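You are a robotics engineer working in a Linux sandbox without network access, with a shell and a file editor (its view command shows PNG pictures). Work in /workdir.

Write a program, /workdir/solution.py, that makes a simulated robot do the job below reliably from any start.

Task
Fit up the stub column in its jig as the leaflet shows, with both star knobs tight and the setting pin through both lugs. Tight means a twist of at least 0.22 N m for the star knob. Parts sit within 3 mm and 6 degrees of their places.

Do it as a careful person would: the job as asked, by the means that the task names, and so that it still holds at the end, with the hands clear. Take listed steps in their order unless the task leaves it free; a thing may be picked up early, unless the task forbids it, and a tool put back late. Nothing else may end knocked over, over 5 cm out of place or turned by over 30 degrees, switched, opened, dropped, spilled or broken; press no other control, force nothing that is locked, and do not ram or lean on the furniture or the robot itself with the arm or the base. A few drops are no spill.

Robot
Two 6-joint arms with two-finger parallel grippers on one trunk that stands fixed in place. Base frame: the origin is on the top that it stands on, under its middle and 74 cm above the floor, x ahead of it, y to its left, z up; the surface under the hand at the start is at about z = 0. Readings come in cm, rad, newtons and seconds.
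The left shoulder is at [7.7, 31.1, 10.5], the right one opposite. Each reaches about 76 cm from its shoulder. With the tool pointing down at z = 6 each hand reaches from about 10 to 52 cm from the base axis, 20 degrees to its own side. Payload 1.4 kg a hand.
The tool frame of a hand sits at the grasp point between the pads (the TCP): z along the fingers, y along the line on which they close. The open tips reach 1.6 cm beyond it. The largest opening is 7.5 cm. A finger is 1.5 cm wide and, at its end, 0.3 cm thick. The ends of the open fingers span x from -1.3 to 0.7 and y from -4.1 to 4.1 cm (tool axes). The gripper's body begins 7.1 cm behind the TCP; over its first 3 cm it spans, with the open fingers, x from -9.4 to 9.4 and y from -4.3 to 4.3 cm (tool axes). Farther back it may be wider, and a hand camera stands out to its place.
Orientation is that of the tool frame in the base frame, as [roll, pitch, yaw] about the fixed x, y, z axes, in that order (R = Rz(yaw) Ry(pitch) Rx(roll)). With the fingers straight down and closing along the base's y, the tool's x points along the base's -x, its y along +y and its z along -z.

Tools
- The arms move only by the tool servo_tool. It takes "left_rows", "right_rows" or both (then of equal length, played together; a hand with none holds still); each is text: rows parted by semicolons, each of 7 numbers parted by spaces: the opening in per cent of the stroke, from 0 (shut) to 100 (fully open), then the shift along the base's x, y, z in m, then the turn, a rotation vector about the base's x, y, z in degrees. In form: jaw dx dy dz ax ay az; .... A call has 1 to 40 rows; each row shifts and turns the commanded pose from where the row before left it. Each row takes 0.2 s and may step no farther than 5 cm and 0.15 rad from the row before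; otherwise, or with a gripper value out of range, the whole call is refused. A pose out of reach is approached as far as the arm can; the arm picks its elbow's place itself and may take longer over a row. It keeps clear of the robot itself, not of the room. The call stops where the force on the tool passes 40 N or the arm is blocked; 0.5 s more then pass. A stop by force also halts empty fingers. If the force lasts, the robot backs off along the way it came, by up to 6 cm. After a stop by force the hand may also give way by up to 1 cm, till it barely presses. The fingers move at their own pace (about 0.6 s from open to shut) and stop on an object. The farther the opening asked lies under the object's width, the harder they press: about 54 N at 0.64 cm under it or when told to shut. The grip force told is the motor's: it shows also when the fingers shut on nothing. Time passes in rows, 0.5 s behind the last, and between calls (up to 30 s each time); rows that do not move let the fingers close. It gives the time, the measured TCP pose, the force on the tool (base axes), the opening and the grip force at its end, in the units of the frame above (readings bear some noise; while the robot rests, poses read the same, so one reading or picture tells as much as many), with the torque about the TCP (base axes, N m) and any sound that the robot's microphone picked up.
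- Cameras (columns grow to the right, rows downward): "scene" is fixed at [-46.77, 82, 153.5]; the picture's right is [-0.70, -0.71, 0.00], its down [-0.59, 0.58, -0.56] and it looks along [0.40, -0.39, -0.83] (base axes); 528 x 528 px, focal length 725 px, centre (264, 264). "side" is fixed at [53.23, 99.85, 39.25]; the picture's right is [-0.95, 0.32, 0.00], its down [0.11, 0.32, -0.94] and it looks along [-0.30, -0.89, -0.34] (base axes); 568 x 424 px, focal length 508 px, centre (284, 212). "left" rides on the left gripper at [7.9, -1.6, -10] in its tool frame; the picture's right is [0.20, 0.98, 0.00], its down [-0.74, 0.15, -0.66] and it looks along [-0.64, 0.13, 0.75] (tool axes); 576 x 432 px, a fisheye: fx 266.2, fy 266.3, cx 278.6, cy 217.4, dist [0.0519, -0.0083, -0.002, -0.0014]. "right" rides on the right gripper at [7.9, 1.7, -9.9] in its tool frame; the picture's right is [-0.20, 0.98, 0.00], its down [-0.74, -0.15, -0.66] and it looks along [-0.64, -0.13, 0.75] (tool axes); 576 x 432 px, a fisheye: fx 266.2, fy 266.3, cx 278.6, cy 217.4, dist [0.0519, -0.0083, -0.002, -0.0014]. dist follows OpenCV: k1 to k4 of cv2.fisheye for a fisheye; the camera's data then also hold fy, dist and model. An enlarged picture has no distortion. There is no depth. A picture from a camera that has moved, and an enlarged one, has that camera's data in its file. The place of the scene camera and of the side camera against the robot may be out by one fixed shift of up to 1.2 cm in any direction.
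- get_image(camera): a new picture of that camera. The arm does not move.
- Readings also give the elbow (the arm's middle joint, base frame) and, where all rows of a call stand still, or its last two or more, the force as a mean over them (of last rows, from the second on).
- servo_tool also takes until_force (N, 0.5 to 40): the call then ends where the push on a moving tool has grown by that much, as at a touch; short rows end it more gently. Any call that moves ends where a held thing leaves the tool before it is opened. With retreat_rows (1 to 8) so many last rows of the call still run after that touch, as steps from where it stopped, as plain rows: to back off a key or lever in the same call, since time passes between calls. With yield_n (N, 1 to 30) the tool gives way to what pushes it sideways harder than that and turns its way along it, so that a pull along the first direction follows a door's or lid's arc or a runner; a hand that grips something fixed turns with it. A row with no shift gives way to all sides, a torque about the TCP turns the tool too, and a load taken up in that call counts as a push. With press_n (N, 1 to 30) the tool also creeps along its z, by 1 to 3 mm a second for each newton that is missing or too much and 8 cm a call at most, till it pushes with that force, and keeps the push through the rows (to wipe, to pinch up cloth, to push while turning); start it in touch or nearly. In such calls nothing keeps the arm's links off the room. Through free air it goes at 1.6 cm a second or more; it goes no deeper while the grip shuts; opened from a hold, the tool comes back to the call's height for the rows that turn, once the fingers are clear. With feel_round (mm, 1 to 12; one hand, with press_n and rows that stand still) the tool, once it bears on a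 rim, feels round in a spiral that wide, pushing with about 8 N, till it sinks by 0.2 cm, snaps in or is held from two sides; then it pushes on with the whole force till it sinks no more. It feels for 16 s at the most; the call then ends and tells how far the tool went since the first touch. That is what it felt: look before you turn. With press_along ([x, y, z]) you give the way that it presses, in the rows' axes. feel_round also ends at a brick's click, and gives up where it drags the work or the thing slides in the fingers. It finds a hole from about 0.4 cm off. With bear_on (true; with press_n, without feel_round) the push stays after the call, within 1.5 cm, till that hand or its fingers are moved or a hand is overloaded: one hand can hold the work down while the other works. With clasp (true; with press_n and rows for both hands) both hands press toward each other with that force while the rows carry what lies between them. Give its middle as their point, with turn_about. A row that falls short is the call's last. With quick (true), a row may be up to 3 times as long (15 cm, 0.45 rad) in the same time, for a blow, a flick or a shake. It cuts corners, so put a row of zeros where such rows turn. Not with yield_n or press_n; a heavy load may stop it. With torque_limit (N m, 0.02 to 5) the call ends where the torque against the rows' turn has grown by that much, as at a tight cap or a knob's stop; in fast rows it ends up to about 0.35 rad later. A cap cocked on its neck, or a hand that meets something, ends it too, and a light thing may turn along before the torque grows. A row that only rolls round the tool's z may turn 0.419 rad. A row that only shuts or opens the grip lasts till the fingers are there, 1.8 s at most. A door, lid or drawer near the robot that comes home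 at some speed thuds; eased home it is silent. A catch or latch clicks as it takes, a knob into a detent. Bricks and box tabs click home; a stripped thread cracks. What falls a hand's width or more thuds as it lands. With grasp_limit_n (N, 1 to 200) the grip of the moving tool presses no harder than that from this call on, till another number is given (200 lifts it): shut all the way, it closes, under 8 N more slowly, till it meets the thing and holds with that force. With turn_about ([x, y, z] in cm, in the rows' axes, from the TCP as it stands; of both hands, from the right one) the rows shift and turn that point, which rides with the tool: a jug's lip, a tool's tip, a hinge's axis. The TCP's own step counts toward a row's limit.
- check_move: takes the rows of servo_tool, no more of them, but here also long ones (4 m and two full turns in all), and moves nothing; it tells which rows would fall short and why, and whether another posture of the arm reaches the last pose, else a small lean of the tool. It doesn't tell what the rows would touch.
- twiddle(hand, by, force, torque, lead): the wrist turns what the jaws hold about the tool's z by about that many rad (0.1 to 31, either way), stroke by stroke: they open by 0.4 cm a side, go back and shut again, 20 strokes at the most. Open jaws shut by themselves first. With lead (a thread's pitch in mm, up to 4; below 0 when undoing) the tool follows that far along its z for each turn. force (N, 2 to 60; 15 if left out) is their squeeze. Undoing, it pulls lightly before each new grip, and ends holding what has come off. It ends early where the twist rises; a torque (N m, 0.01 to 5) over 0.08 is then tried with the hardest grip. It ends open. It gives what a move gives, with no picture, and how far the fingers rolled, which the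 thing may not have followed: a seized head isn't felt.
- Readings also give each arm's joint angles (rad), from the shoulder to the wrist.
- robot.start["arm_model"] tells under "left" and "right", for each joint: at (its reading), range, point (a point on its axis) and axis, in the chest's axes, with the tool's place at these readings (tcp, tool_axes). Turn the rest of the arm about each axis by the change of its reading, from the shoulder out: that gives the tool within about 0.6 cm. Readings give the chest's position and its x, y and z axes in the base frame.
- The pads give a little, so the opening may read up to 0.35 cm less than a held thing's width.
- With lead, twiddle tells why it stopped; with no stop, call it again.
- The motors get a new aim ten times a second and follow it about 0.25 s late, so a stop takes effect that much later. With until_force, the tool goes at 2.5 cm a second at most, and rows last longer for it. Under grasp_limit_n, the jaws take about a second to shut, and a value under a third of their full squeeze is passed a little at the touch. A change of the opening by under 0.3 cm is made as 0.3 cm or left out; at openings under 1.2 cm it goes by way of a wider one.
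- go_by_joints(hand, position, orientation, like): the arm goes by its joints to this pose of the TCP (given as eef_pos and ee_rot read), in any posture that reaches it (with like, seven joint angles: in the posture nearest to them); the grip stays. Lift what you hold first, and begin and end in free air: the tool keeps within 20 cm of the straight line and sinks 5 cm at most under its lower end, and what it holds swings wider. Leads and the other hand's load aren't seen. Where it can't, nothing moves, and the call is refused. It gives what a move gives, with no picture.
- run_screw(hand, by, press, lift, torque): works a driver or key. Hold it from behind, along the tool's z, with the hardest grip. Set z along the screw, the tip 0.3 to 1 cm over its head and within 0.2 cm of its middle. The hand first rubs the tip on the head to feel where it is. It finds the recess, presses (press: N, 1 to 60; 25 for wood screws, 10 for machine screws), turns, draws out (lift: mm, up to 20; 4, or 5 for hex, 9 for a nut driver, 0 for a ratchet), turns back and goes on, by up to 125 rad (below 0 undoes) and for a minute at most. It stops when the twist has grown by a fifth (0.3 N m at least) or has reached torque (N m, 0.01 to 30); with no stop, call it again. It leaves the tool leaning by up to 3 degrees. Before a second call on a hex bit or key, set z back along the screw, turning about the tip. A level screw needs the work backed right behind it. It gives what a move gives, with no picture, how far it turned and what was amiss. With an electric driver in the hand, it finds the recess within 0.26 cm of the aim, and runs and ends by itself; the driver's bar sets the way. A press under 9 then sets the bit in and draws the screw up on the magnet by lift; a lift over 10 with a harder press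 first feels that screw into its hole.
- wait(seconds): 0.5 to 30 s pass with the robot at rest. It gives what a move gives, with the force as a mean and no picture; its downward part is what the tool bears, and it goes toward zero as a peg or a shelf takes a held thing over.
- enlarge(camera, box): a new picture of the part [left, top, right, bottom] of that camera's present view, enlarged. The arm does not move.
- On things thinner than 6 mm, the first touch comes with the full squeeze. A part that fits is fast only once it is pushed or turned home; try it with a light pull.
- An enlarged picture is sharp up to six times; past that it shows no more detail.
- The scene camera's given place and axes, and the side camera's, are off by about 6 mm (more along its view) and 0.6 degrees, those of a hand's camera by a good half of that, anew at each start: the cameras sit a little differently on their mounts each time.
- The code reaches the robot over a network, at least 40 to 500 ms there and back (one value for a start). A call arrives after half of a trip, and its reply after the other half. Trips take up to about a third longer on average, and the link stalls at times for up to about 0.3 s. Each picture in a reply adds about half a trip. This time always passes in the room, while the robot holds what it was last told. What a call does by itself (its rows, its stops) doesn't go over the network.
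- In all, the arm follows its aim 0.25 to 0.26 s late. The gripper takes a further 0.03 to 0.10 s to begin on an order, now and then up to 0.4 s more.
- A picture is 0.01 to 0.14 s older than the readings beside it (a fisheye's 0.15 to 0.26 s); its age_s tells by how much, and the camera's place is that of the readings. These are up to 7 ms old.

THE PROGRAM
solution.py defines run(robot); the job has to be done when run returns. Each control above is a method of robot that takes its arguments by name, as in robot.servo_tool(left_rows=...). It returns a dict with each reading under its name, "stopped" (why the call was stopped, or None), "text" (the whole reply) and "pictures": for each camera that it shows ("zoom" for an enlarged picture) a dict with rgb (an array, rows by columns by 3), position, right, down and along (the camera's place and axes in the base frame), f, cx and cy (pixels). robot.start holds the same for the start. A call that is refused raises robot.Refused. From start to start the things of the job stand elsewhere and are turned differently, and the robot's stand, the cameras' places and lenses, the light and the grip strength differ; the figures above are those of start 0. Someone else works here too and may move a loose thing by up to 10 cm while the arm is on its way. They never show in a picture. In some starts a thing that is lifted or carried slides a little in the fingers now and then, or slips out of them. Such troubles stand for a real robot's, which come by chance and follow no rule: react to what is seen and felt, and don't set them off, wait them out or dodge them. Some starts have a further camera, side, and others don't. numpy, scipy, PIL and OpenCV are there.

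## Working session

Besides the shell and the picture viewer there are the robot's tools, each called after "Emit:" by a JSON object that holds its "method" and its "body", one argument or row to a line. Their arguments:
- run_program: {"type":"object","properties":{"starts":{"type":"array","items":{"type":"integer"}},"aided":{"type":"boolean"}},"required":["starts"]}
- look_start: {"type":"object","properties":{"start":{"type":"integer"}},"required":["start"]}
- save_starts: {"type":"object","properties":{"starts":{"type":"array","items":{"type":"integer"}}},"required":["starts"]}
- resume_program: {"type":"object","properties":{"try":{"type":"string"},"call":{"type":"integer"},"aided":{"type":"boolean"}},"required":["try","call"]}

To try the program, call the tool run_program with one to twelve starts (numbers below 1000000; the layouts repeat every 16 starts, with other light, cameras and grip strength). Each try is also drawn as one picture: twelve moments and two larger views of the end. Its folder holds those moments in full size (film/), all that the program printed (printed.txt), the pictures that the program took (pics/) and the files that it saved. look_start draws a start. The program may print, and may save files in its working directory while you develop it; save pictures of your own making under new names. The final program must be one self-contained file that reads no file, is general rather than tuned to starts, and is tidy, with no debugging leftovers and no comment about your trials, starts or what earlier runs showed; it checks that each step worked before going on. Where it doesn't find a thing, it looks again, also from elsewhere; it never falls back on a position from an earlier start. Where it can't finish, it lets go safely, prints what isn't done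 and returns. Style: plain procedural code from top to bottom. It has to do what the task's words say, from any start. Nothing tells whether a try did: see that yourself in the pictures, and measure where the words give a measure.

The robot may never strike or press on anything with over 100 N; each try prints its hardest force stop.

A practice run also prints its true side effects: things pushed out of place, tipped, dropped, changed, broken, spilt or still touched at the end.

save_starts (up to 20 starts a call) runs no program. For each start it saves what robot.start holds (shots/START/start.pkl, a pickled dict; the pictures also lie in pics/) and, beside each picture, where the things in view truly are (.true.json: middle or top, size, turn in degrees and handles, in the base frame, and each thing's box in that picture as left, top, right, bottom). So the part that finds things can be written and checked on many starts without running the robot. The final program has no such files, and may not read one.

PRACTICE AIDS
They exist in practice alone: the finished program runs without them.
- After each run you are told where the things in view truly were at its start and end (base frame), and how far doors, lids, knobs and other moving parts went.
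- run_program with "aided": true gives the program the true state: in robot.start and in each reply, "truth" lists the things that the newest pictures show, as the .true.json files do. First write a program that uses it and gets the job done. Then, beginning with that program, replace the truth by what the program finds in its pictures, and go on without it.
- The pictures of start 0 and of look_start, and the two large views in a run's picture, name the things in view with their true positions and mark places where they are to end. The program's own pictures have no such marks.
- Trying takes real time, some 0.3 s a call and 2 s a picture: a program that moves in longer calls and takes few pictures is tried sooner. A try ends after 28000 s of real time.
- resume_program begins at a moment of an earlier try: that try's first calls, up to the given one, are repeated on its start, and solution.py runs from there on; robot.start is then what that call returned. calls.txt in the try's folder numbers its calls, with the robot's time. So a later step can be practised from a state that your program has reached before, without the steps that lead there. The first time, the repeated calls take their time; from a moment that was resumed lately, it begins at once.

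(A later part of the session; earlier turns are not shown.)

```bash
cd /workdir/dev; cat find.py plan.py
```

```text
from see import *

# ---------------------------------------------------------------- finding things on the bench

CELL = 0.4
GROUND = np.stack(np.meshgrid(np.arange(-4, 100, CELL), np.arange(-75, 95, CELL)), -1)

# What rides on the two trays, in their frames.
LOADS = {'rest': {'sole': shift(0, -5.25, 2), 'head': shift(0, 7.75, 2)},
         'holder': {**{f'gusset {k + 1}': flat(-4.25, 7.5 - 5 * k, 2, 180) for k in range(4)},
                    **{f'lug {k + 1}': shift(4.25, 7.5 - 5 * k, 2) for k in range(2)}, 'pin': shift(4.25, -5.5, 3.43)}}

# How a thing shows from above: its colour, at which heights, where, and the turn after which it looks the same.
SIGNS = {'jig': ('grey', [2], [oblong(0, 0, 19, 30)], 180),
         'leaflet': ('grey', [0.3], [oblong(1.2, 0, 2, 42)], 150),
         'rest': ('grey', [2.6], [oblong(0, -5.25, 13, 13), oblong(0, 7.75, 9.4, 5.6)], 360),
         'holder': ('brass', [3.45], [oblong(4.25, -5.5, 8.4, 1.2)], 360),
         'post': ('red', [1.5, 5, 8.5], [oblong(0, 0, 5, 5)], 90),
         'strap': ('black', [0.8], [oblong(0, 0, 7, 2.4)], 180),
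         'knob': ('red', [2], [circle(0, 0, 1.8)], 7.5)}


def colour_maps(cell, seen):
    """Sorts a picture's pixels by how they differ from the bench's wood; 'clear' leaves out the gripper."""
    if 'colours' not in seen:
        picture, mount = seen['picture'], cell[seen['hand']]['mount']
        height, width = picture['rgb'].shape[:2]
        clear = in_picture(picture, np.stack(np.meshgrid(np.arange(width), np.arange(height)), -1)).astype(np.uint8)
        for triangle in joined([fingers_mesh(seen['opening'], 0.15), PALM])['triangles']:
            rim = np.linspace(triangle, np.roll(triangle, -1, 0), 6).transpose(1, 0, 2).reshape(-1, 3)
            cv2.fillPoly(clear, [project(picture, apply(inverse(mount), rim)).astype(np.int32)], 0)
        r, g, b = np.log(cv2.GaussianBlur(picture['rgb'].astype(np.float32), (0, 0), 0.8) + 6).transpose(2, 0, 1)
        values = np.stack([r - g, g - b, g], -1)
        likely = (clear > 0) & (values[..., 1] > 0.2) & (values[..., 0] < 0.6) & (values[..., 2] > 4.1)
        red, yellow, light = (values - np.median(values[likely if likely.any() else clear > 0], 0)).transpose(2, 0, 1)
        grey = np.clip((-yellow - red - 0.2) / 0.2, 0, 1)
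        maps = {'clear': clear, 'grey': grey, 'black': grey * np.clip((-light - 0.2) / 0.3, 0, 1),
                'wood': (np.abs(red) < 0.15) & (np.abs(yellow) < 0.15), 'red': np.clip((red - 0.25) / 0.2, 0, 1),
                'brass': np.clip((yellow - 0.3) / 0.3, 0, 1) * (red < 0.5)}
        seen['colours'] = {colour: shown.astype(np.float16) for colour, shown in maps.items()}
    return seen['colours']


def plan_view(cell, views, colour, level):
    """The bench from above at one height: 1 where the views show the colour, -1 where not, 0 where unseen."""
    total, weight = 0, 1e-7
    for seen in views:
        P = apply(inverse(tool_of(cell, seen) @ cell[seen['hand']]['mount']), np.dstack([GROUND, np.full(GROUND.shape[:2], level)]))
        pixels = (project(seen['picture'], P) - 0.5).astype(np.float32)
        shown, clear = (cv2.remap(colour_maps(cell, seen)[key].astype(np.float32), pixels, None, cv2.INTER_LINEAR) for key in (colour, 'clear'))
        trust = clear * (P[..., 2] > 0) / np.linalg.norm(P, axis=2) ** 3
        total, weight = total + trust * (2 * shown - 1), weight + trust
    return (total / weight).astype(np.float32)


def bench_top(cell):
    """Which cells of the ground lie on the bench: the hull of its largest stretch of wood."""
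    wood = cv2.morphologyEx((plan_view(cell, cell['views'], 'wood', 0) > 0.3).astype(np.uint8), cv2.MORPH_OPEN, np.ones((7, 7)))
    patches = [c for c in cv2.findContours(wood, cv2.RETR_EXTERNAL, cv2.CHAIN_APPROX_SIMPLE)[0] if cv2.contourArea(c) > 2000]
    if not patches:
        return np.ones_like(wood)
    return cv2.fillConvexPoly(np.zeros_like(wood), cv2.convexHull(np.vstack(patches)), 1)


def taken(cell, without=()):
    """Which cells of the ground lie under the robot's stand or a known thing."""
    mask = np.zeros(GROUND.shape[:2], np.uint8)
    for frame, half in obstacles(dict(cell, unseen=[]), without=without):
        corners = apply(frame, np.array(list(itertools.product(BOTH, repeat=3))) * (half + 0.3))
        cv2.fillConvexPoly(mask, cv2.convexHull(((corners[:, :2] - GROUND[0, 0]) / CELL).round().astype(np.int32)), 1)
    return mask > 0


def candidates(cell, views, kind, count, without=()):
    """The poses at which the plan view is most like the thing's sign, each with its score."""
    colour, levels, patches, period = SIGNS[kind]
    plan = np.min([plan_view(cell, views, colour, level) for level in levels], 0)
    plan[taken(cell, without)] = -0.5
    half = int(np.abs(np.vstack(patches)).max() * 1.3 / CELL) + 6
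    yaws, scores = np.arange(0, period, 3 if half > 40 else 7.5) - period // 2, []
    for yaw in yaws:
        inside = np.zeros((2 * half + 1, 2 * half + 1), np.uint8)
        for patch in patches:
            cv2.fillPoly(inside, [np.round((patch @ turn('z', yaw)[:2, :2].T / CELL + half) * 16).astype(np.int32)], 1, shift=4)
        ring = cv2.dilate(inside, cv2.getStructuringElement(cv2.MORPH_ELLIPSE, (9, 9))) - inside
        if kind == 'leaflet':
            back, aside = ((np.indices(inside.shape).T - half) @ turn('z', yaw)[:2, :2] * CELL).T.transpose(0, 2, 1)
            ring = ring * (back < 1.5) * np.where(np.abs(aside) > 21, 8, 1)
        scores.append(cv2.filter2D(plan, -1, (inside / inside.sum() - ring / ring.sum()).astype(np.float32) / 2))
    scores, found = np.array(scores) * cv2.erode(cell['bench'], np.ones((9, 9)), borderValue=0), []
    for _ in range(count):
        k, row, column = np.unravel_index(scores.argmax(), scores.shape)
        found.append((flat(*GROUND[row, column], 0, yaws[k]), scores[k, row, column]))
        alike = np.abs(wrap(yaws - yaws[k], period)) < 91
        scores[alike, max(row - 8, 0):row + 9, max(column - 8, 0):column + 9] = -1
    return found


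def scene_of(cell, hand, tool, opening, things, unsure):
    """The things, with the hand at a pose about as unsure as given, its fingers and its camera."""
    scene = {name: dict(n, u=np.zeros(6)) for name, n in things.items()}
    scene[hand] = node(None, tool, root=unsure)
    scene['fingers'] = node(hand, np.eye(4), joined([fingers_mesh(opening, 0.05), PALM]), traced=False)
    scene['camera'] = node(hand, cell[hand]['mount'])
    return scene


def calibrate_joints(cell, jig):
    """Finds the joints' offsets and the jig's pose from all the views that show the jig."""
    sightings = []
    for seen in cell['views']:
        hand = seen['hand']
        if 'on jig' not in seen:
            scene = scene_of(cell, hand, tool_of(cell, seen), seen['opening'], {'jig': node(None, jig, MESH['jig'])}, doubt(1, 1, 0.6, 3, 3, 3))
            seen['on jig'] = None
            if len(outline(scene, seen['picture'], 'camera', 5)['own']) > 130:
                search(scene, hand, seen['picture'], 'camera')
                fit(scene, [(seen['picture'], 'camera')], (6, 4, 3, 2))
                note('jig view', hand, share(scene['jig']), scene['jig']['expected'])
                if share(scene['jig']) > 0.45:
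                    spread = 4 * scene[hand]['covariance'] + doubt(0.07, 0.07, 0.07, 0.15, 0.15, 0.15) ** 2
                    seen['on jig'] = inverse(jig) @ placed(scene, hand), np.linalg.inv(np.linalg.cholesky(spread))
        if seen['on jig']:
            sightings.append((hand, seen['joints'], *seen['on jig']))

    def arms(x):
        """The readings are true where a hand starts, so the offsets go with a shift of the arm's foot."""
        for hand, part in zip(SIDE, x[3:].reshape(2, 9)):
            offsets, q = np.radians(part[:6]), cell[hand]['first joints']
            ends = links(DRAWN[hand], np.array([q, q + offsets]))[-1][:, :3, 3]
            yield hand, dict(cell[hand], offsets=offsets, foot=DRAWN[hand]['foot'] + ends[0] - ends[1] + part[6:])

    def misses(x):
        arm, M = dict(arms(x)), jig @ flat(x[0], x[1], 0, x[2])
        rows = [weight @ to_twist(inverse(M @ tool) @ links(arm[hand], q + arm[hand]['offsets'])[-1]) for hand, q, tool, weight in sightings]
        return np.concatenate(rows + [x / np.r_[5, 5, 5, np.tile([0.35, 0.8, 2, 4, 1.2, 2.5, 0.12, 0.12, 0.2], 2)]])

    x = least_squares(misses, np.zeros(21), loss='soft_l1').x
    cell.update(arms(x))
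    note('offsets', x[3:], 'rms', np.sqrt(np.mean(misses(x) ** 2)), 'jig', (jig @ flat(x[0], x[1], 0, x[2]))[:2, 3], yaw_of(jig) + x[2])
    return jig @ flat(x[0], x[1], 0, x[2]), {hand: sum(s[0] == hand for s in sightings) for hand in SIDE}


def group(cell, name, M):
    """The nodes of a thing at a pose, with what it still bears."""
    nodes = {name: node(None, M, MESH[kind_of(name)])}
    return nodes | {part: dict(node(name, at, MESH[kind_of(part)]), home=at) for part, at in LOADS.get(name, {}).items() if part not in cell['things']}


def confirm(cell, views, name, M):
    """Fits a candidate to the two views that show most of it; gives its pose and the share of its edges found."""
    scenes = []
    for seen in views:
        scene = scene_of(cell, seen['hand'], tool_of(cell, seen), seen['opening'], group(cell, name, M), doubt(0.2, 0.2, 0.2, 0.3, 0.3, 0.3))
        scenes.append((len(outline(scene, seen['picture'], 'camera', 3)['own']), scene, seen['picture']))
    results = [(M, 0.0)]
    for count, scene, picture in sorted(scenes, key=lambda entry: -entry[0])[:2]:
        if count > 15:
            scene[name]['root'] = doubt(0.8, 0.8, yaw={'knob': 20, 'post': 25, 'strap': 6}.get(kind_of(name), 2.5))
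            search(scene, name, picture, 'camera', count=500)
            fit(scene, [(picture, 'camera')], (4, 3, 2), 3)
            nodes = [scene[part] for part in group(cell, name, M)]
            results.append((placed(scene, name), sum(n['matched'] for n in nodes) / max(sum(n['expected'] for n in nodes), 15)))
    return max(results, key=lambda result: result[1])


def locate(cell, name, views):
    """Enters a thing among the known ones if the views show it; tells whether they do."""
    found = []
    for M, score in candidates(cell, views, kind_of(name), 3):
        if score > 0.35:
            M, edges = confirm(cell, views, name, M)
            found += [(score * edges, M)] if edges > 0.4 else []
    note('locate', name, [(round(float(s), 2), M[:2, 3]) for s, M in found])
    if found:
        cell['things'].update(group(cell, name, max(found, key=lambda entry: entry[0])[1]))
    return bool(found)


def survey(cell):
    """Calibrates both arms on the jig and finds every thing on the bench."""
    for hand in SIDE:
        glide(cell, hand, shift(-2, 0, 5) @ tool_now(cell, hand) @ turn('y', -12), 2)
        park(cell, hand)
    for spots in ([(32, 14), (32, -4)], [(40, 30), (40, -25)], [(22, 0), (22, 10)]):
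        for hand, spot in zip(SIDE, spots):
            view(cell, (*spot, 0), 36, [hand])
            calibrate_mount(cell, hand)
        cell['bench'] = bench_top(cell)
        jig, score = candidates(cell, cell['views'], 'jig', 1)[0]
        if score > 0.55:
            break
    else:
        raise Trouble('the jig was not found')
    for hand, spots in zip(SIDE, ([(24, 48), (46, 52), (62, 40)], [(24, -14), (46, -22), (34, -42)])):
        for roll, distance in ((1.4, 30), (0.0, 26), (-1.2, 30), (0.0, 38)):
            view(cell, jig[:3, 3] + (0, 4 * SIDE[hand], 2), distance, [hand], roll * SIDE[hand])
        for spot in spots:
            view(cell, (*spot, 0), 36, [hand])
        calibrate_mount(cell, hand)
    jig, counts = calibrate_joints(cell, jig)
    if min(counts.values()) < 2:
        raise Trouble('the arms could not be calibrated on the jig')
    cell['things'].update(group(cell, 'jig', jig))
    missing = ['rest', 'holder', 'leaflet', 'post', 'strap 1', 'strap 2', 'knob 1', 'knob 2']
    for spots in ([], [(30, 70), (50, 0)], [(12, 50), (12, -8)], [(50, 25), (58, -35)], [(15, 18), (15, -50)], [(60, 65), (35, 5)]):
        for hand, spot in zip(SIDE, spots):
            view(cell, (*spot, 0), 33, [hand])
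        cell['bench'] = bench_top(cell)
        missing = [name for name in missing if not locate(cell, name, cell['views'])]
        if not missing:
            cell['unseen'] = []
            return
    raise Trouble('not found: ' + ', '.join(missing))
from find import *

# ---------------------------------------------------------------- choosing hands and grips

def sine(degrees):
    return np.sin(np.radians(degrees))


def toe(lean):
    """How far the lowest corner of a leaning finger lies under the middle of its end."""
    return max(0.5 * sine(lean), -0.76 * sine(lean))


def grip(kind, end, heading, lean, width, spare, cost, skews=(), lying=np.eye(4)):
    """A way to hold a thing that stands, or lies at the given pose: the middle of the fingers' ends, and the hand's slant.
    Its exits are the moves, along the fingers or straight up, that take the fingers clear of the thing.
    Its skews are turns that a thing on the bare bench may be left to make as the fingers shut."""
    tool, exits = inverse(lying) @ aimed(end, heading, lean) @ shift(z=-1.6), []
    fingers = hand_balls('left', 0)[:, :3] * (1, 0, 1)
    for way in [(0, 0, -1)] + [(lying @ tool)[2, :3]] * (lean != 0):
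        shifts = np.outer(np.arange(1.5, 9, 0.25), way)
        points = apply(tool, fingers + shifts[:, None])
        gaps = np.min([gaps_to(frame, half, points).min(1) for frame, half in BLOCKS[kind]], 0)
        exits.append(pose(shifts[np.argmax(gaps > 1.1)]))
    if abs(lean) < 15:
        exits.append(exits[-1] @ shift(z=1.6) @ turn('y', -9) @ shift(z=-1.6))
    return {'tool': tool, 'lean': lean, 'upright': lying[2, 2] > 0.9, 'exits': exits, 'width': width, 'opening': min(width + 2 * spare, STROKE), 'cost': cost,
            'skews': [pose(end) @ turn('z', a) @ inverse(pose(end)) for a in skews], 'slack': 0.0}


GRIPS = {
    'sole': [grip('sole', (-0.3 + 0.5 * sine(a), side * 4.525, 0.23 + toe(a)), 0, a, 3.95, 0.8, a / 8) for a in (0, 10, 20, 30) for side in BOTH],
    'head': [grip('head', (-0.4 + 1.2 * sine(a), 0, -0.45 + toe(a)), 0, a, 5.6, 0.7, a / 30) for a in (0, 12, 24, 36, 45)]
    + [grip('head', (-0.4 + 0.5 * sine(a), 0, 0.23 + toe(a)), 0, a, 5.6, 0.7, 5 + a / 8) for a in (-15, 0, 15, 30)],
    'strap': [grip('strap', (-0.4 + sine(a), 0, 0.28 + toe(a)), 0, a, 2.4, 0.7, abs(a) / 30) for a in (-30, -15, 0, 12, 24, 34, 42)]
    + [grip('strap', (x, 0, 0.22 + toe(a)), 0, a, 2.4, 1.2, 4, (-24, -12, 12, 24)) for x, a in ((-2.2, 46), (0, 40), (1, -36))]
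    + [grip('strap', (0, -0.4 + 0.5 * sine(a), 0.28 + toe(a)), 90, a, 7.0, 0.3, 6 + abs(a) / 30) for a in (-36, -18, 0, 20, 40)],
    'knob': [grip('knob', (0.9 * sine(a), 0, 0.5), 0, a, 3.3, 0.95, abs(a) / 30) for a in (-28, -14, 0, 12, 24, 36, 44)],
    'post': [grip('post', (x, 0, z), 0, a, 5.0, 1.0, abs(a - 15) / 30) for x, z, a in
             ((-0.6, 6.8, 0), (0, 6.8, 15), (0.6, 6.8, 30), (1.1, 6.8, 45), (1.3, 7.0, 60))]
    + [grip('post', (x, 0, z), 0, a, 5.0, 1.25, 3 - 2 * x, (-24, -12, 12, 24)) for x, z, a in ((0.2, 7.6, 70), (-0.5, 9.1, 78), (-1.2, 9.2, 76))],
    'gusset': [grip('gusset', (-0.85, 0, 2.7), 180, a, 0.6, 0.6, abs(a - 45) / 15) for a in (38, 45, 54)]
    + [grip('gusset', (-0.9, 0, 2.7), 180, a, 0.6, 0.6, 0.5 + abs(a) / 30) for a in (-24, -12, 0, 12, 24)]
    + [grip('gusset', (-0.6, 0, 3.2), 0, a, 0.6, 0.6, 1 + abs(a) / 15) for a in (-20, -10, 0)]
    + [grip('gusset', (x, 0, z), 0, a, 0.6, 0.6, 2 + a / 10) for x, z, a in ((0.1, 2.6, 7), (0.6, 1.8, 11))],
    'lug': [grip('lug', (-0.5 + 1.8 * sine(a), 0, 1.6 + 0.6 * sine(a)), 0, a, 0.6, 0.5, abs(a) / 45) for a in (-15, 0, 15, 30, 45)]
    + [grip('lug', (0, 0, 3.0), 0, a, 0.6, 0.5, a / 30) for a in (52, 58)],
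    'pin': [grip('pin', (x, 0, -0.55), 0, a, 1.2, 0.5, abs(a - 45) / 20) for x, a in ((-3.6, 32), (-3.4, 45), (-3.3, 56))]
    + [grip('pin', (-3.4, 0, -0.55), 180, a, 1.2, 0.5, 1.5) for a in (0, -15, -30)]
    + [grip('pin', (-3.2, 0, toe(a) - 0.37), 0, a, 1.2, 0.5, 6) for a in (30, 42)]
    + [grip('pin', (-3.3, 0, toe(a) - 0.37), 180, a, 1.2, 0.5, 6) for a in (0, -15, -30)]}
GRIPS['post'] += [grip('post', apply(turn('z', 90) @ g['tool'], (0, 0, 1.6)), 90, g['lean'], 5.0, g['opening'] / 2 - 2.5, g['cost'],
                       (-24, -12, 12, 24) if g['skews'] else ()) for g in GRIPS['post']]

# The poses in which a thing can come to rest on a flat top, and grips that take it up from those that are not upright.
RESTING = {'sole': [np.eye(4)], 'head': [np.eye(4)], 'pin': [shift(z=0.627)],
           'strap': [np.eye(4), shift(0, 0.5, 1.2) @ turn('x', 90)],
           'knob': [np.eye(4), shift(z=2.4) @ turn('x', 180), shift(0, 1.2, 1.76) @ turn('x', 90)],
           'post': [np.eye(4)] + [shift(5, 0, 2.5) @ turn('y', -90) @ turn('z', a) for a in (0, 90)],
           'gusset': [shift(z=0.56)] + [shift(0, 0.88 * a, 0.29) @ turn('x', 90 * a) for a in BOTH],
           'lug': [shift(z=0.56), shift(0, 0.8, 0.29) @ turn('x', 90)]}
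SLANTS = [(heading, lean) for heading in (0, 180) for lean in (-30, -15, 0, 15, 30, 42)]
RESCUES = {'strap': [grip('strap', (x, 0, 0.7), h, a, 1.0, 0.7, abs(a) / 30, lying=RESTING['strap'][1]) for h, a in SLANTS for x in (-2.6, 2.6)],
           'knob': [grip('knob', (0, 0, 1.7 + toe(a)), h + 30, a, 2.3, 0.7, abs(a) / 30, lying=RESTING['knob'][1]) for h, a in SLANTS]
           + [grip('knob', (0, 0, 2.2), h, a, 2.4, 0.7, abs(a) / 30, lying=RESTING['knob'][2]) for h, a in SLANTS],
           'post': [grip('post', (1.5, 0, 1.6), h, a, 5.0, 1.0, abs(a) / 30, lying=M) for h, a in SLANTS for M in RESTING['post'][1:]],
           'gusset': [grip('gusset', (-0.05, 0, 0.23 + toe(a)), h + 90, a, 3.7, 0.7, abs(a) / 10, lying=M) for h, a in SLANTS for M in RESTING['gusset'][1:]],
           'lug': [grip('lug', (0, 0, 0.23 + toe(a)), h + 90, a, 4.4, 0.7, abs(a) / 10, lying=RESTING['lug'][1]) for h, a in SLANTS]}

# The turns that leave a thing looking the same.
ALIKE = {kind: [turn('z', a) for a in range(0, 360, step)] for kind, step in
         {'sole': 90, 'head': 180, 'strap': 180, 'knob': 60, 'post': 180, 'gusset': 360, 'lug': 180}.items()}
ALIKE['pin'] = [turn('xz', (roll, a)) for a in (0, 180) for roll in (0, -15, 15, -30, 30, -45, 45, -60, 60)]

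# How high a thing's frame is when it stands on the bench, and how far it is lifted to be clear of its place.
FOOT = {'sole': 0, 'head': 0, 'strap': 0, 'knob': 0, 'post': 0, 'gusset': 0.56, 'lug': 0.56}
LIFT = {'sole': 3.2, 'head': 2.2, 'strap': 3.3, 'knob': 2.6, 'post': 2.4, 'gusset': 2.4, 'lug': 2.0, 'pin': 2.0}

# How far apart along their fingers two hands begin and end when they pass a thing on.
APART = 6.5


def station(parent, at, **marks):
    return {'parent': parent, 'at': at, **marks}


GOALS = {'sole': [station('jig', shift(z=2))],
         'strap': [station('jig', flat(a * 4.5, a * 9, 2.6, 90)) for a in BOTH],
         'knob': [station('jig', shift(a * 4.5, a * 9, 3.6), strokes=(120,)) for a in BOTH],
         'post': [station('sole', turn('z', 90))],
         'gusset': [station('sole', turn('z', a) @ shift(4.5, 0, 0.6)) for a in range(0, 360, 90)],
         'head': [station('post', shift(z=10))],
         'lug': [station('head', shift(0, a * 1.6, 0.6)) for a in BOTH],
         'pin': [station('head', flat(0, 0, 3.2, 90))]}


def where(cell, place):
    return placed(cell['things'], place['parent']) @ place['at']


def lifted(kind, place, M, more=0.0):
    """The pose from which a held thing goes to M at a station: a gusset keeps off the post, the pin comes endwise."""
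    if kind == 'pin' and place['parent'] == 'head':
        return shift(z=0.4 * more) @ M @ shift(-place.get('endwise', 7.6) - 0.5 * more)
    height = (LIFT[kind] if place['parent'] or place.get('perched') else 1.2) + more
    return shift(z=height) @ M @ shift(0.2 * height * (kind == 'gusset' and place['parent'] == 'sole'))


def reach_cost(cell, hand, kind, place, g, way):
    """How awkward it is for an arm to serve a station by a grip, and the joint angles that it passes there."""
    M = where(cell, place) @ way['alike']
    tool = M @ g['tool']
    if way['stroke'] and tool[2, 2] > -0.89:
        return np.inf, None
    strokes = [M @ turn('z', -a) @ g['tool'] for a in np.arange(way['stroke'] + 15, 20, -45)]
    q = [joints_for(cell[hand], passed) for passed in [tool, lifted(kind, place, M) @ g['tool'], tool @ way['exit']] + strokes]
    room = min(leeway(cell[hand], angles) for angles in q) + g['slack'] / 8
    if room < 0.03:
        return np.inf, None
    cost = g['cost'] / 2 + way['cost'] + 30 * (1 - way['exit'][2, 2]) + abs(tool[2, 1]) * (3 if place['parent'] == 'holder' else 1)
    cost += 0.12 / room + 0.12 / min(angles[2] - 0.2 for angles in q) ** 2 + 0.4 * abs(q[0][4]) + 0.2 * abs(q[0][5])
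    if way['stroke']:
        cost += abs(g['lean']) / 8 + 3e4 / way['stroke'] ** 2 - 1.5
    return cost, np.vstack([np.linspace(q[0], end, 12)[[1, 6, 11]] for end in q[1:3]] + q[3:])


def crowding_cost(cell, hand, q, g, blocks):
    """Grows as the fingers, or with a wider berth the rest of the arm, come near to other things."""
    balls = np.unique(np.vstack([hand_balls(hand, g['opening']), hand_balls(hand, g['width'])]), axis=0)
    gap, berth = (clearance(cell, hand, q, balls[rows], blocks).min() + g['slack'] for rows in (balls[:, 3] == 0, balls[:, 3] > 0))
    return 0.2 / gap + 1.2 / (berth - 0.3) if gap > 0.05 and berth > 0.5 else np.inf


def ways_at(cell, name, place, holds, alikes=None):
    """The best way in which each hold, a hand and a grip, can serve a station:
    its cost, the thing's like pose, the fingers' exit and, for a knob, the stroke."""
    kind, ways, blocks = kind_of(name), {}, obstacles(cell, without=[name])
    for k, (hand, g) in holds.items():
        skews = [(np.eye(4), 0)] + [(skew, 2 + abs(yaw_of(skew)) / 12) for skew in g['skews'] if place is cell['things'][name] and not alikes]
        tries = [{'alike': alike @ skew, 'cost': cost, 'exit': out, 'stroke': stroke} for alike in alikes or ALIKE[kind]
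                 for skew, cost in skews for out in g['exits'] for stroke in place.get('strokes', (0,))]
        least = np.inf
        for cost, q, way in sorted(((*reach_cost(cell, hand, kind, place, g, way), way) for way in tries), key=lambda entry: entry[0])[:16]:
            if cost + 0.6 < least:
                cost += crowding_cost(cell, hand, q, g, blocks)
                if cost < least:
                    least, ways[k] = cost, dict(way, cost=cost)
    return ways


def cheapest(here, there):
    """The cost of the best single carry between two stations, and its hold."""
    return min(((here[k]['cost'] + there[k]['cost'], k) for k in here if k in there), default=(np.inf, None))


def bare_spots(cell, name, radius, near):
    """Points of the bench with so much room round them for a thing, the handiest first."""
    room = cv2.distanceTransform((cell['bench'] * ~taken(cell, [name])).astype(np.uint8), cv2.DIST_L2, 5) * CELL
    spots = GROUND[::8, 32::8][room[::8, 32::8] > max(radius, {'sole': 10.5, 'head': 6.5}.get(name, 0))]
    reach = np.linalg.norm(spots[:, None] - [(6, 30), (6, -30)], axis=2).min(1)
    start, end = (np.linalg.norm(spots - point, axis=1) for point in (placed(cell['things'], name)[:2, 3], near))
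    chosen = []
    for spot in spots[np.argsort(end + 0.3 * start + 2 * np.maximum(22 - reach, 0))]:
        if len(chosen) < 70 and all(np.linalg.norm(spot - before) > 5 for before in chosen):
            chosen.append(spot)
    return chosen


def bench_stops(cell, name, goal):
    """Stations on the bare bench at which a thing can wait for a new grip."""
    kind = kind_of(name)
    spots = bare_spots(cell, name, 4.8, where(cell, goal)[:2, 3]) if kind in FOOT else []
    return [station(None, flat(*spot, FOOT[kind], yaw)) for spot in spots for yaw in range(0, 360 // len(ALIKE[kind]), 30)]


def holds_of(grips):
    return dict(enumerate(itertools.product(SIDE, grips)))


def present_hold(cell, name):
    """The hand that holds a thing, and the grip as it truly is."""
    thing = cell['things'][name]
    return thing['parent'], dict(thing['grip'], tool=inverse(thing['at']), cost=0, slack=0.2)


def choose(cell, name, goal, stops=None):
    """The first carry of the best way to the goal, straight or, if stops are given, by one of them or by the bare bench
    for a new grip: its cost, hand and grip, the way at the start, the station and the way there."""
    thing, kind = cell['things'][name], kind_of(name)
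    holds = holds_of(GRIPS[kind])
    there = ways_at(cell, name, goal, holds)
    if thing['parent'] in SIDE:
        holds[-1], here = present_hold(cell, name), {-1: {'cost': 1}} if thing['grip']['upright'] else {}
        there |= ways_at(cell, name, goal, {-1: holds[-1]})
    else:
        here = ways_at(cell, name, thing, holds)
    for k, way in (*here.items(), *there.items()):
        way['cost'] += 2.5 * cell['failures'].count((name, holds[k][0], holds[k][1]['lean']))
    direct, key = cheapest(here, there)
    best, place, ways = direct, goal, there
    if best > 9 and here and there and stops is not None:
        for count, stop in enumerate(stops + bench_stops(cell, name, goal)):
            via = ways_at(cell, name, stop, {k: holds[k] for k in here})
            first, first_key = cheapest(here, via)
            if first < best:
                second, _ = cheapest(ways_at(cell, name, stop, {k: holds[k] for k in there if k >= 0}), there)
                cost = first + second + (stop['parent'] is None) * FOOT[kind] * 3
                if cost < best and second < direct - 1:
                    best, key, place, ways = cost, first_key, stop, via
            if best < 9 + count / 8:
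                break
    if key is None:
        return {}
    return {'cost': best, 'hand': holds[key][0], 'grip': holds[key][1], 'from': here[key], 'place': place, 'to': ways[key]}


def takings(kind, giver, held):
    """The ways in which the other hand can close on a thing that is held by a grip: a cost, its grip's number and the like pose."""
    blocks, found = hand_blocks(giver, held['width'], held['tool']) + hand_blocks(giver, held['opening'], held['tool']), []
    for (k, g), alike in itertools.product(enumerate(GRIPS[kind]), ALIKE[kind]):
        tools = np.array([alike @ g['tool'] @ shift(z=-back) for back in (0, 1.5, 3, APART)])
        balls = carried(tools, np.vstack([hand_balls(other(giver), g[key]) for key in ('width', 'opening')]))
        gap = min((gaps_to(frame, half, balls[..., :3]) - 1.3 * balls[..., 3]).min() for frame, half in blocks)
        if gap > 0.15 and not g['skews']:
            found.append((1.5 / gap, k, alike))
    return sorted(found, key=lambda entry: entry[0])


def choose_rescue(cell, name):
    """The best way to take up a thing, however it lies, so that the other hand can take it over."""
    kind, plans = kind_of(name), []
    if cell['things'][name]['parent'] in SIDE:
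        return dict(zip(('hand', 'grip'), present_hold(cell, name)))
    holds = holds_of(GRIPS[kind] + RESCUES.get(kind, []))
    for k, way in ways_at(cell, name, cell['things'][name], holds).items():
        hand, g = holds[k]
        for cost, _, _ in takings(kind, hand, g)[:1]:
            cost += way['cost'] + 2.5 * cell['failures'].count((name, hand, g['lean']))
            plans.append({'cost': cost, 'hand': hand, 'grip': g, 'from': way})
    return min(plans, key=lambda plan: plan['cost'], default={})


def choose_meeting(cell, name, goal):
    """Where two hands best pass a held thing on: the giver's joint angles, and the taker's grip and way."""
    kind, (giver, held) = kind_of(name), present_hold(cell, name)
    taker, rng = other(giver), np.random.default_rng(len(cell['failures']))
    there = ways_at(cell, name, goal, {k: (taker, g) for k, g in enumerate(GRIPS[kind])})
    options = sorted(((cost + there.get(k, {'cost': 8 + GRIPS[kind][k]['cost']})['cost'], GRIPS[kind][k], alike)
                      for cost, k, alike in takings(kind, giver, held)), key=lambda option: option[0])[:8]

    def strain(hand, tool):
        q = [joints_for(cell[hand], tool @ shift(z=-back)) for back in (0, APART)]
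        room = min(leeway(cell[hand], angles) for angles in q)
        return (0.5 / room + 0.5 / q[0][2] ** 2, np.array(q)) if room > 0.15 else (np.inf, None)

    choices = []
    for R in Rotation.random(8000, random_state=rng).as_matrix():
        M = pose(rng.uniform((18, -18, 10), (42, 18, 32)), R)
        first, giving = strain(giver, M @ held['tool'])
        for cost, g, alike in options if first < np.inf else []:
            second, taking = strain(taker, M @ alike @ g['tool'])
            choices += [(cost + first + second + M[2, 3] / 10, giving, taking, g, alike)] * int(second < np.inf)
    blocks = obstacles(cell)
    for cost, giving, taking, g, alike in sorted(choices, key=lambda choice: choice[0]):
        giver_arm = arm_blocks(cell, giver, giving[0])
        if (clearance(cell, giver, giving, load_balls(cell, giver), blocks).min() > 2.5
                and clearance(cell, taker, taking, hand_balls(taker, g['opening']), blocks + giver_arm[:3]).min() > 2.5):
            note('MEET', giver, cost, len(choices), g['lean'], giving[0], taking[0])
            return giving[0], g, {'alike': alike, 'exit': shift(z=-APART)}
    raise Trouble(f'the {name} cannot be passed to the other hand')
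```

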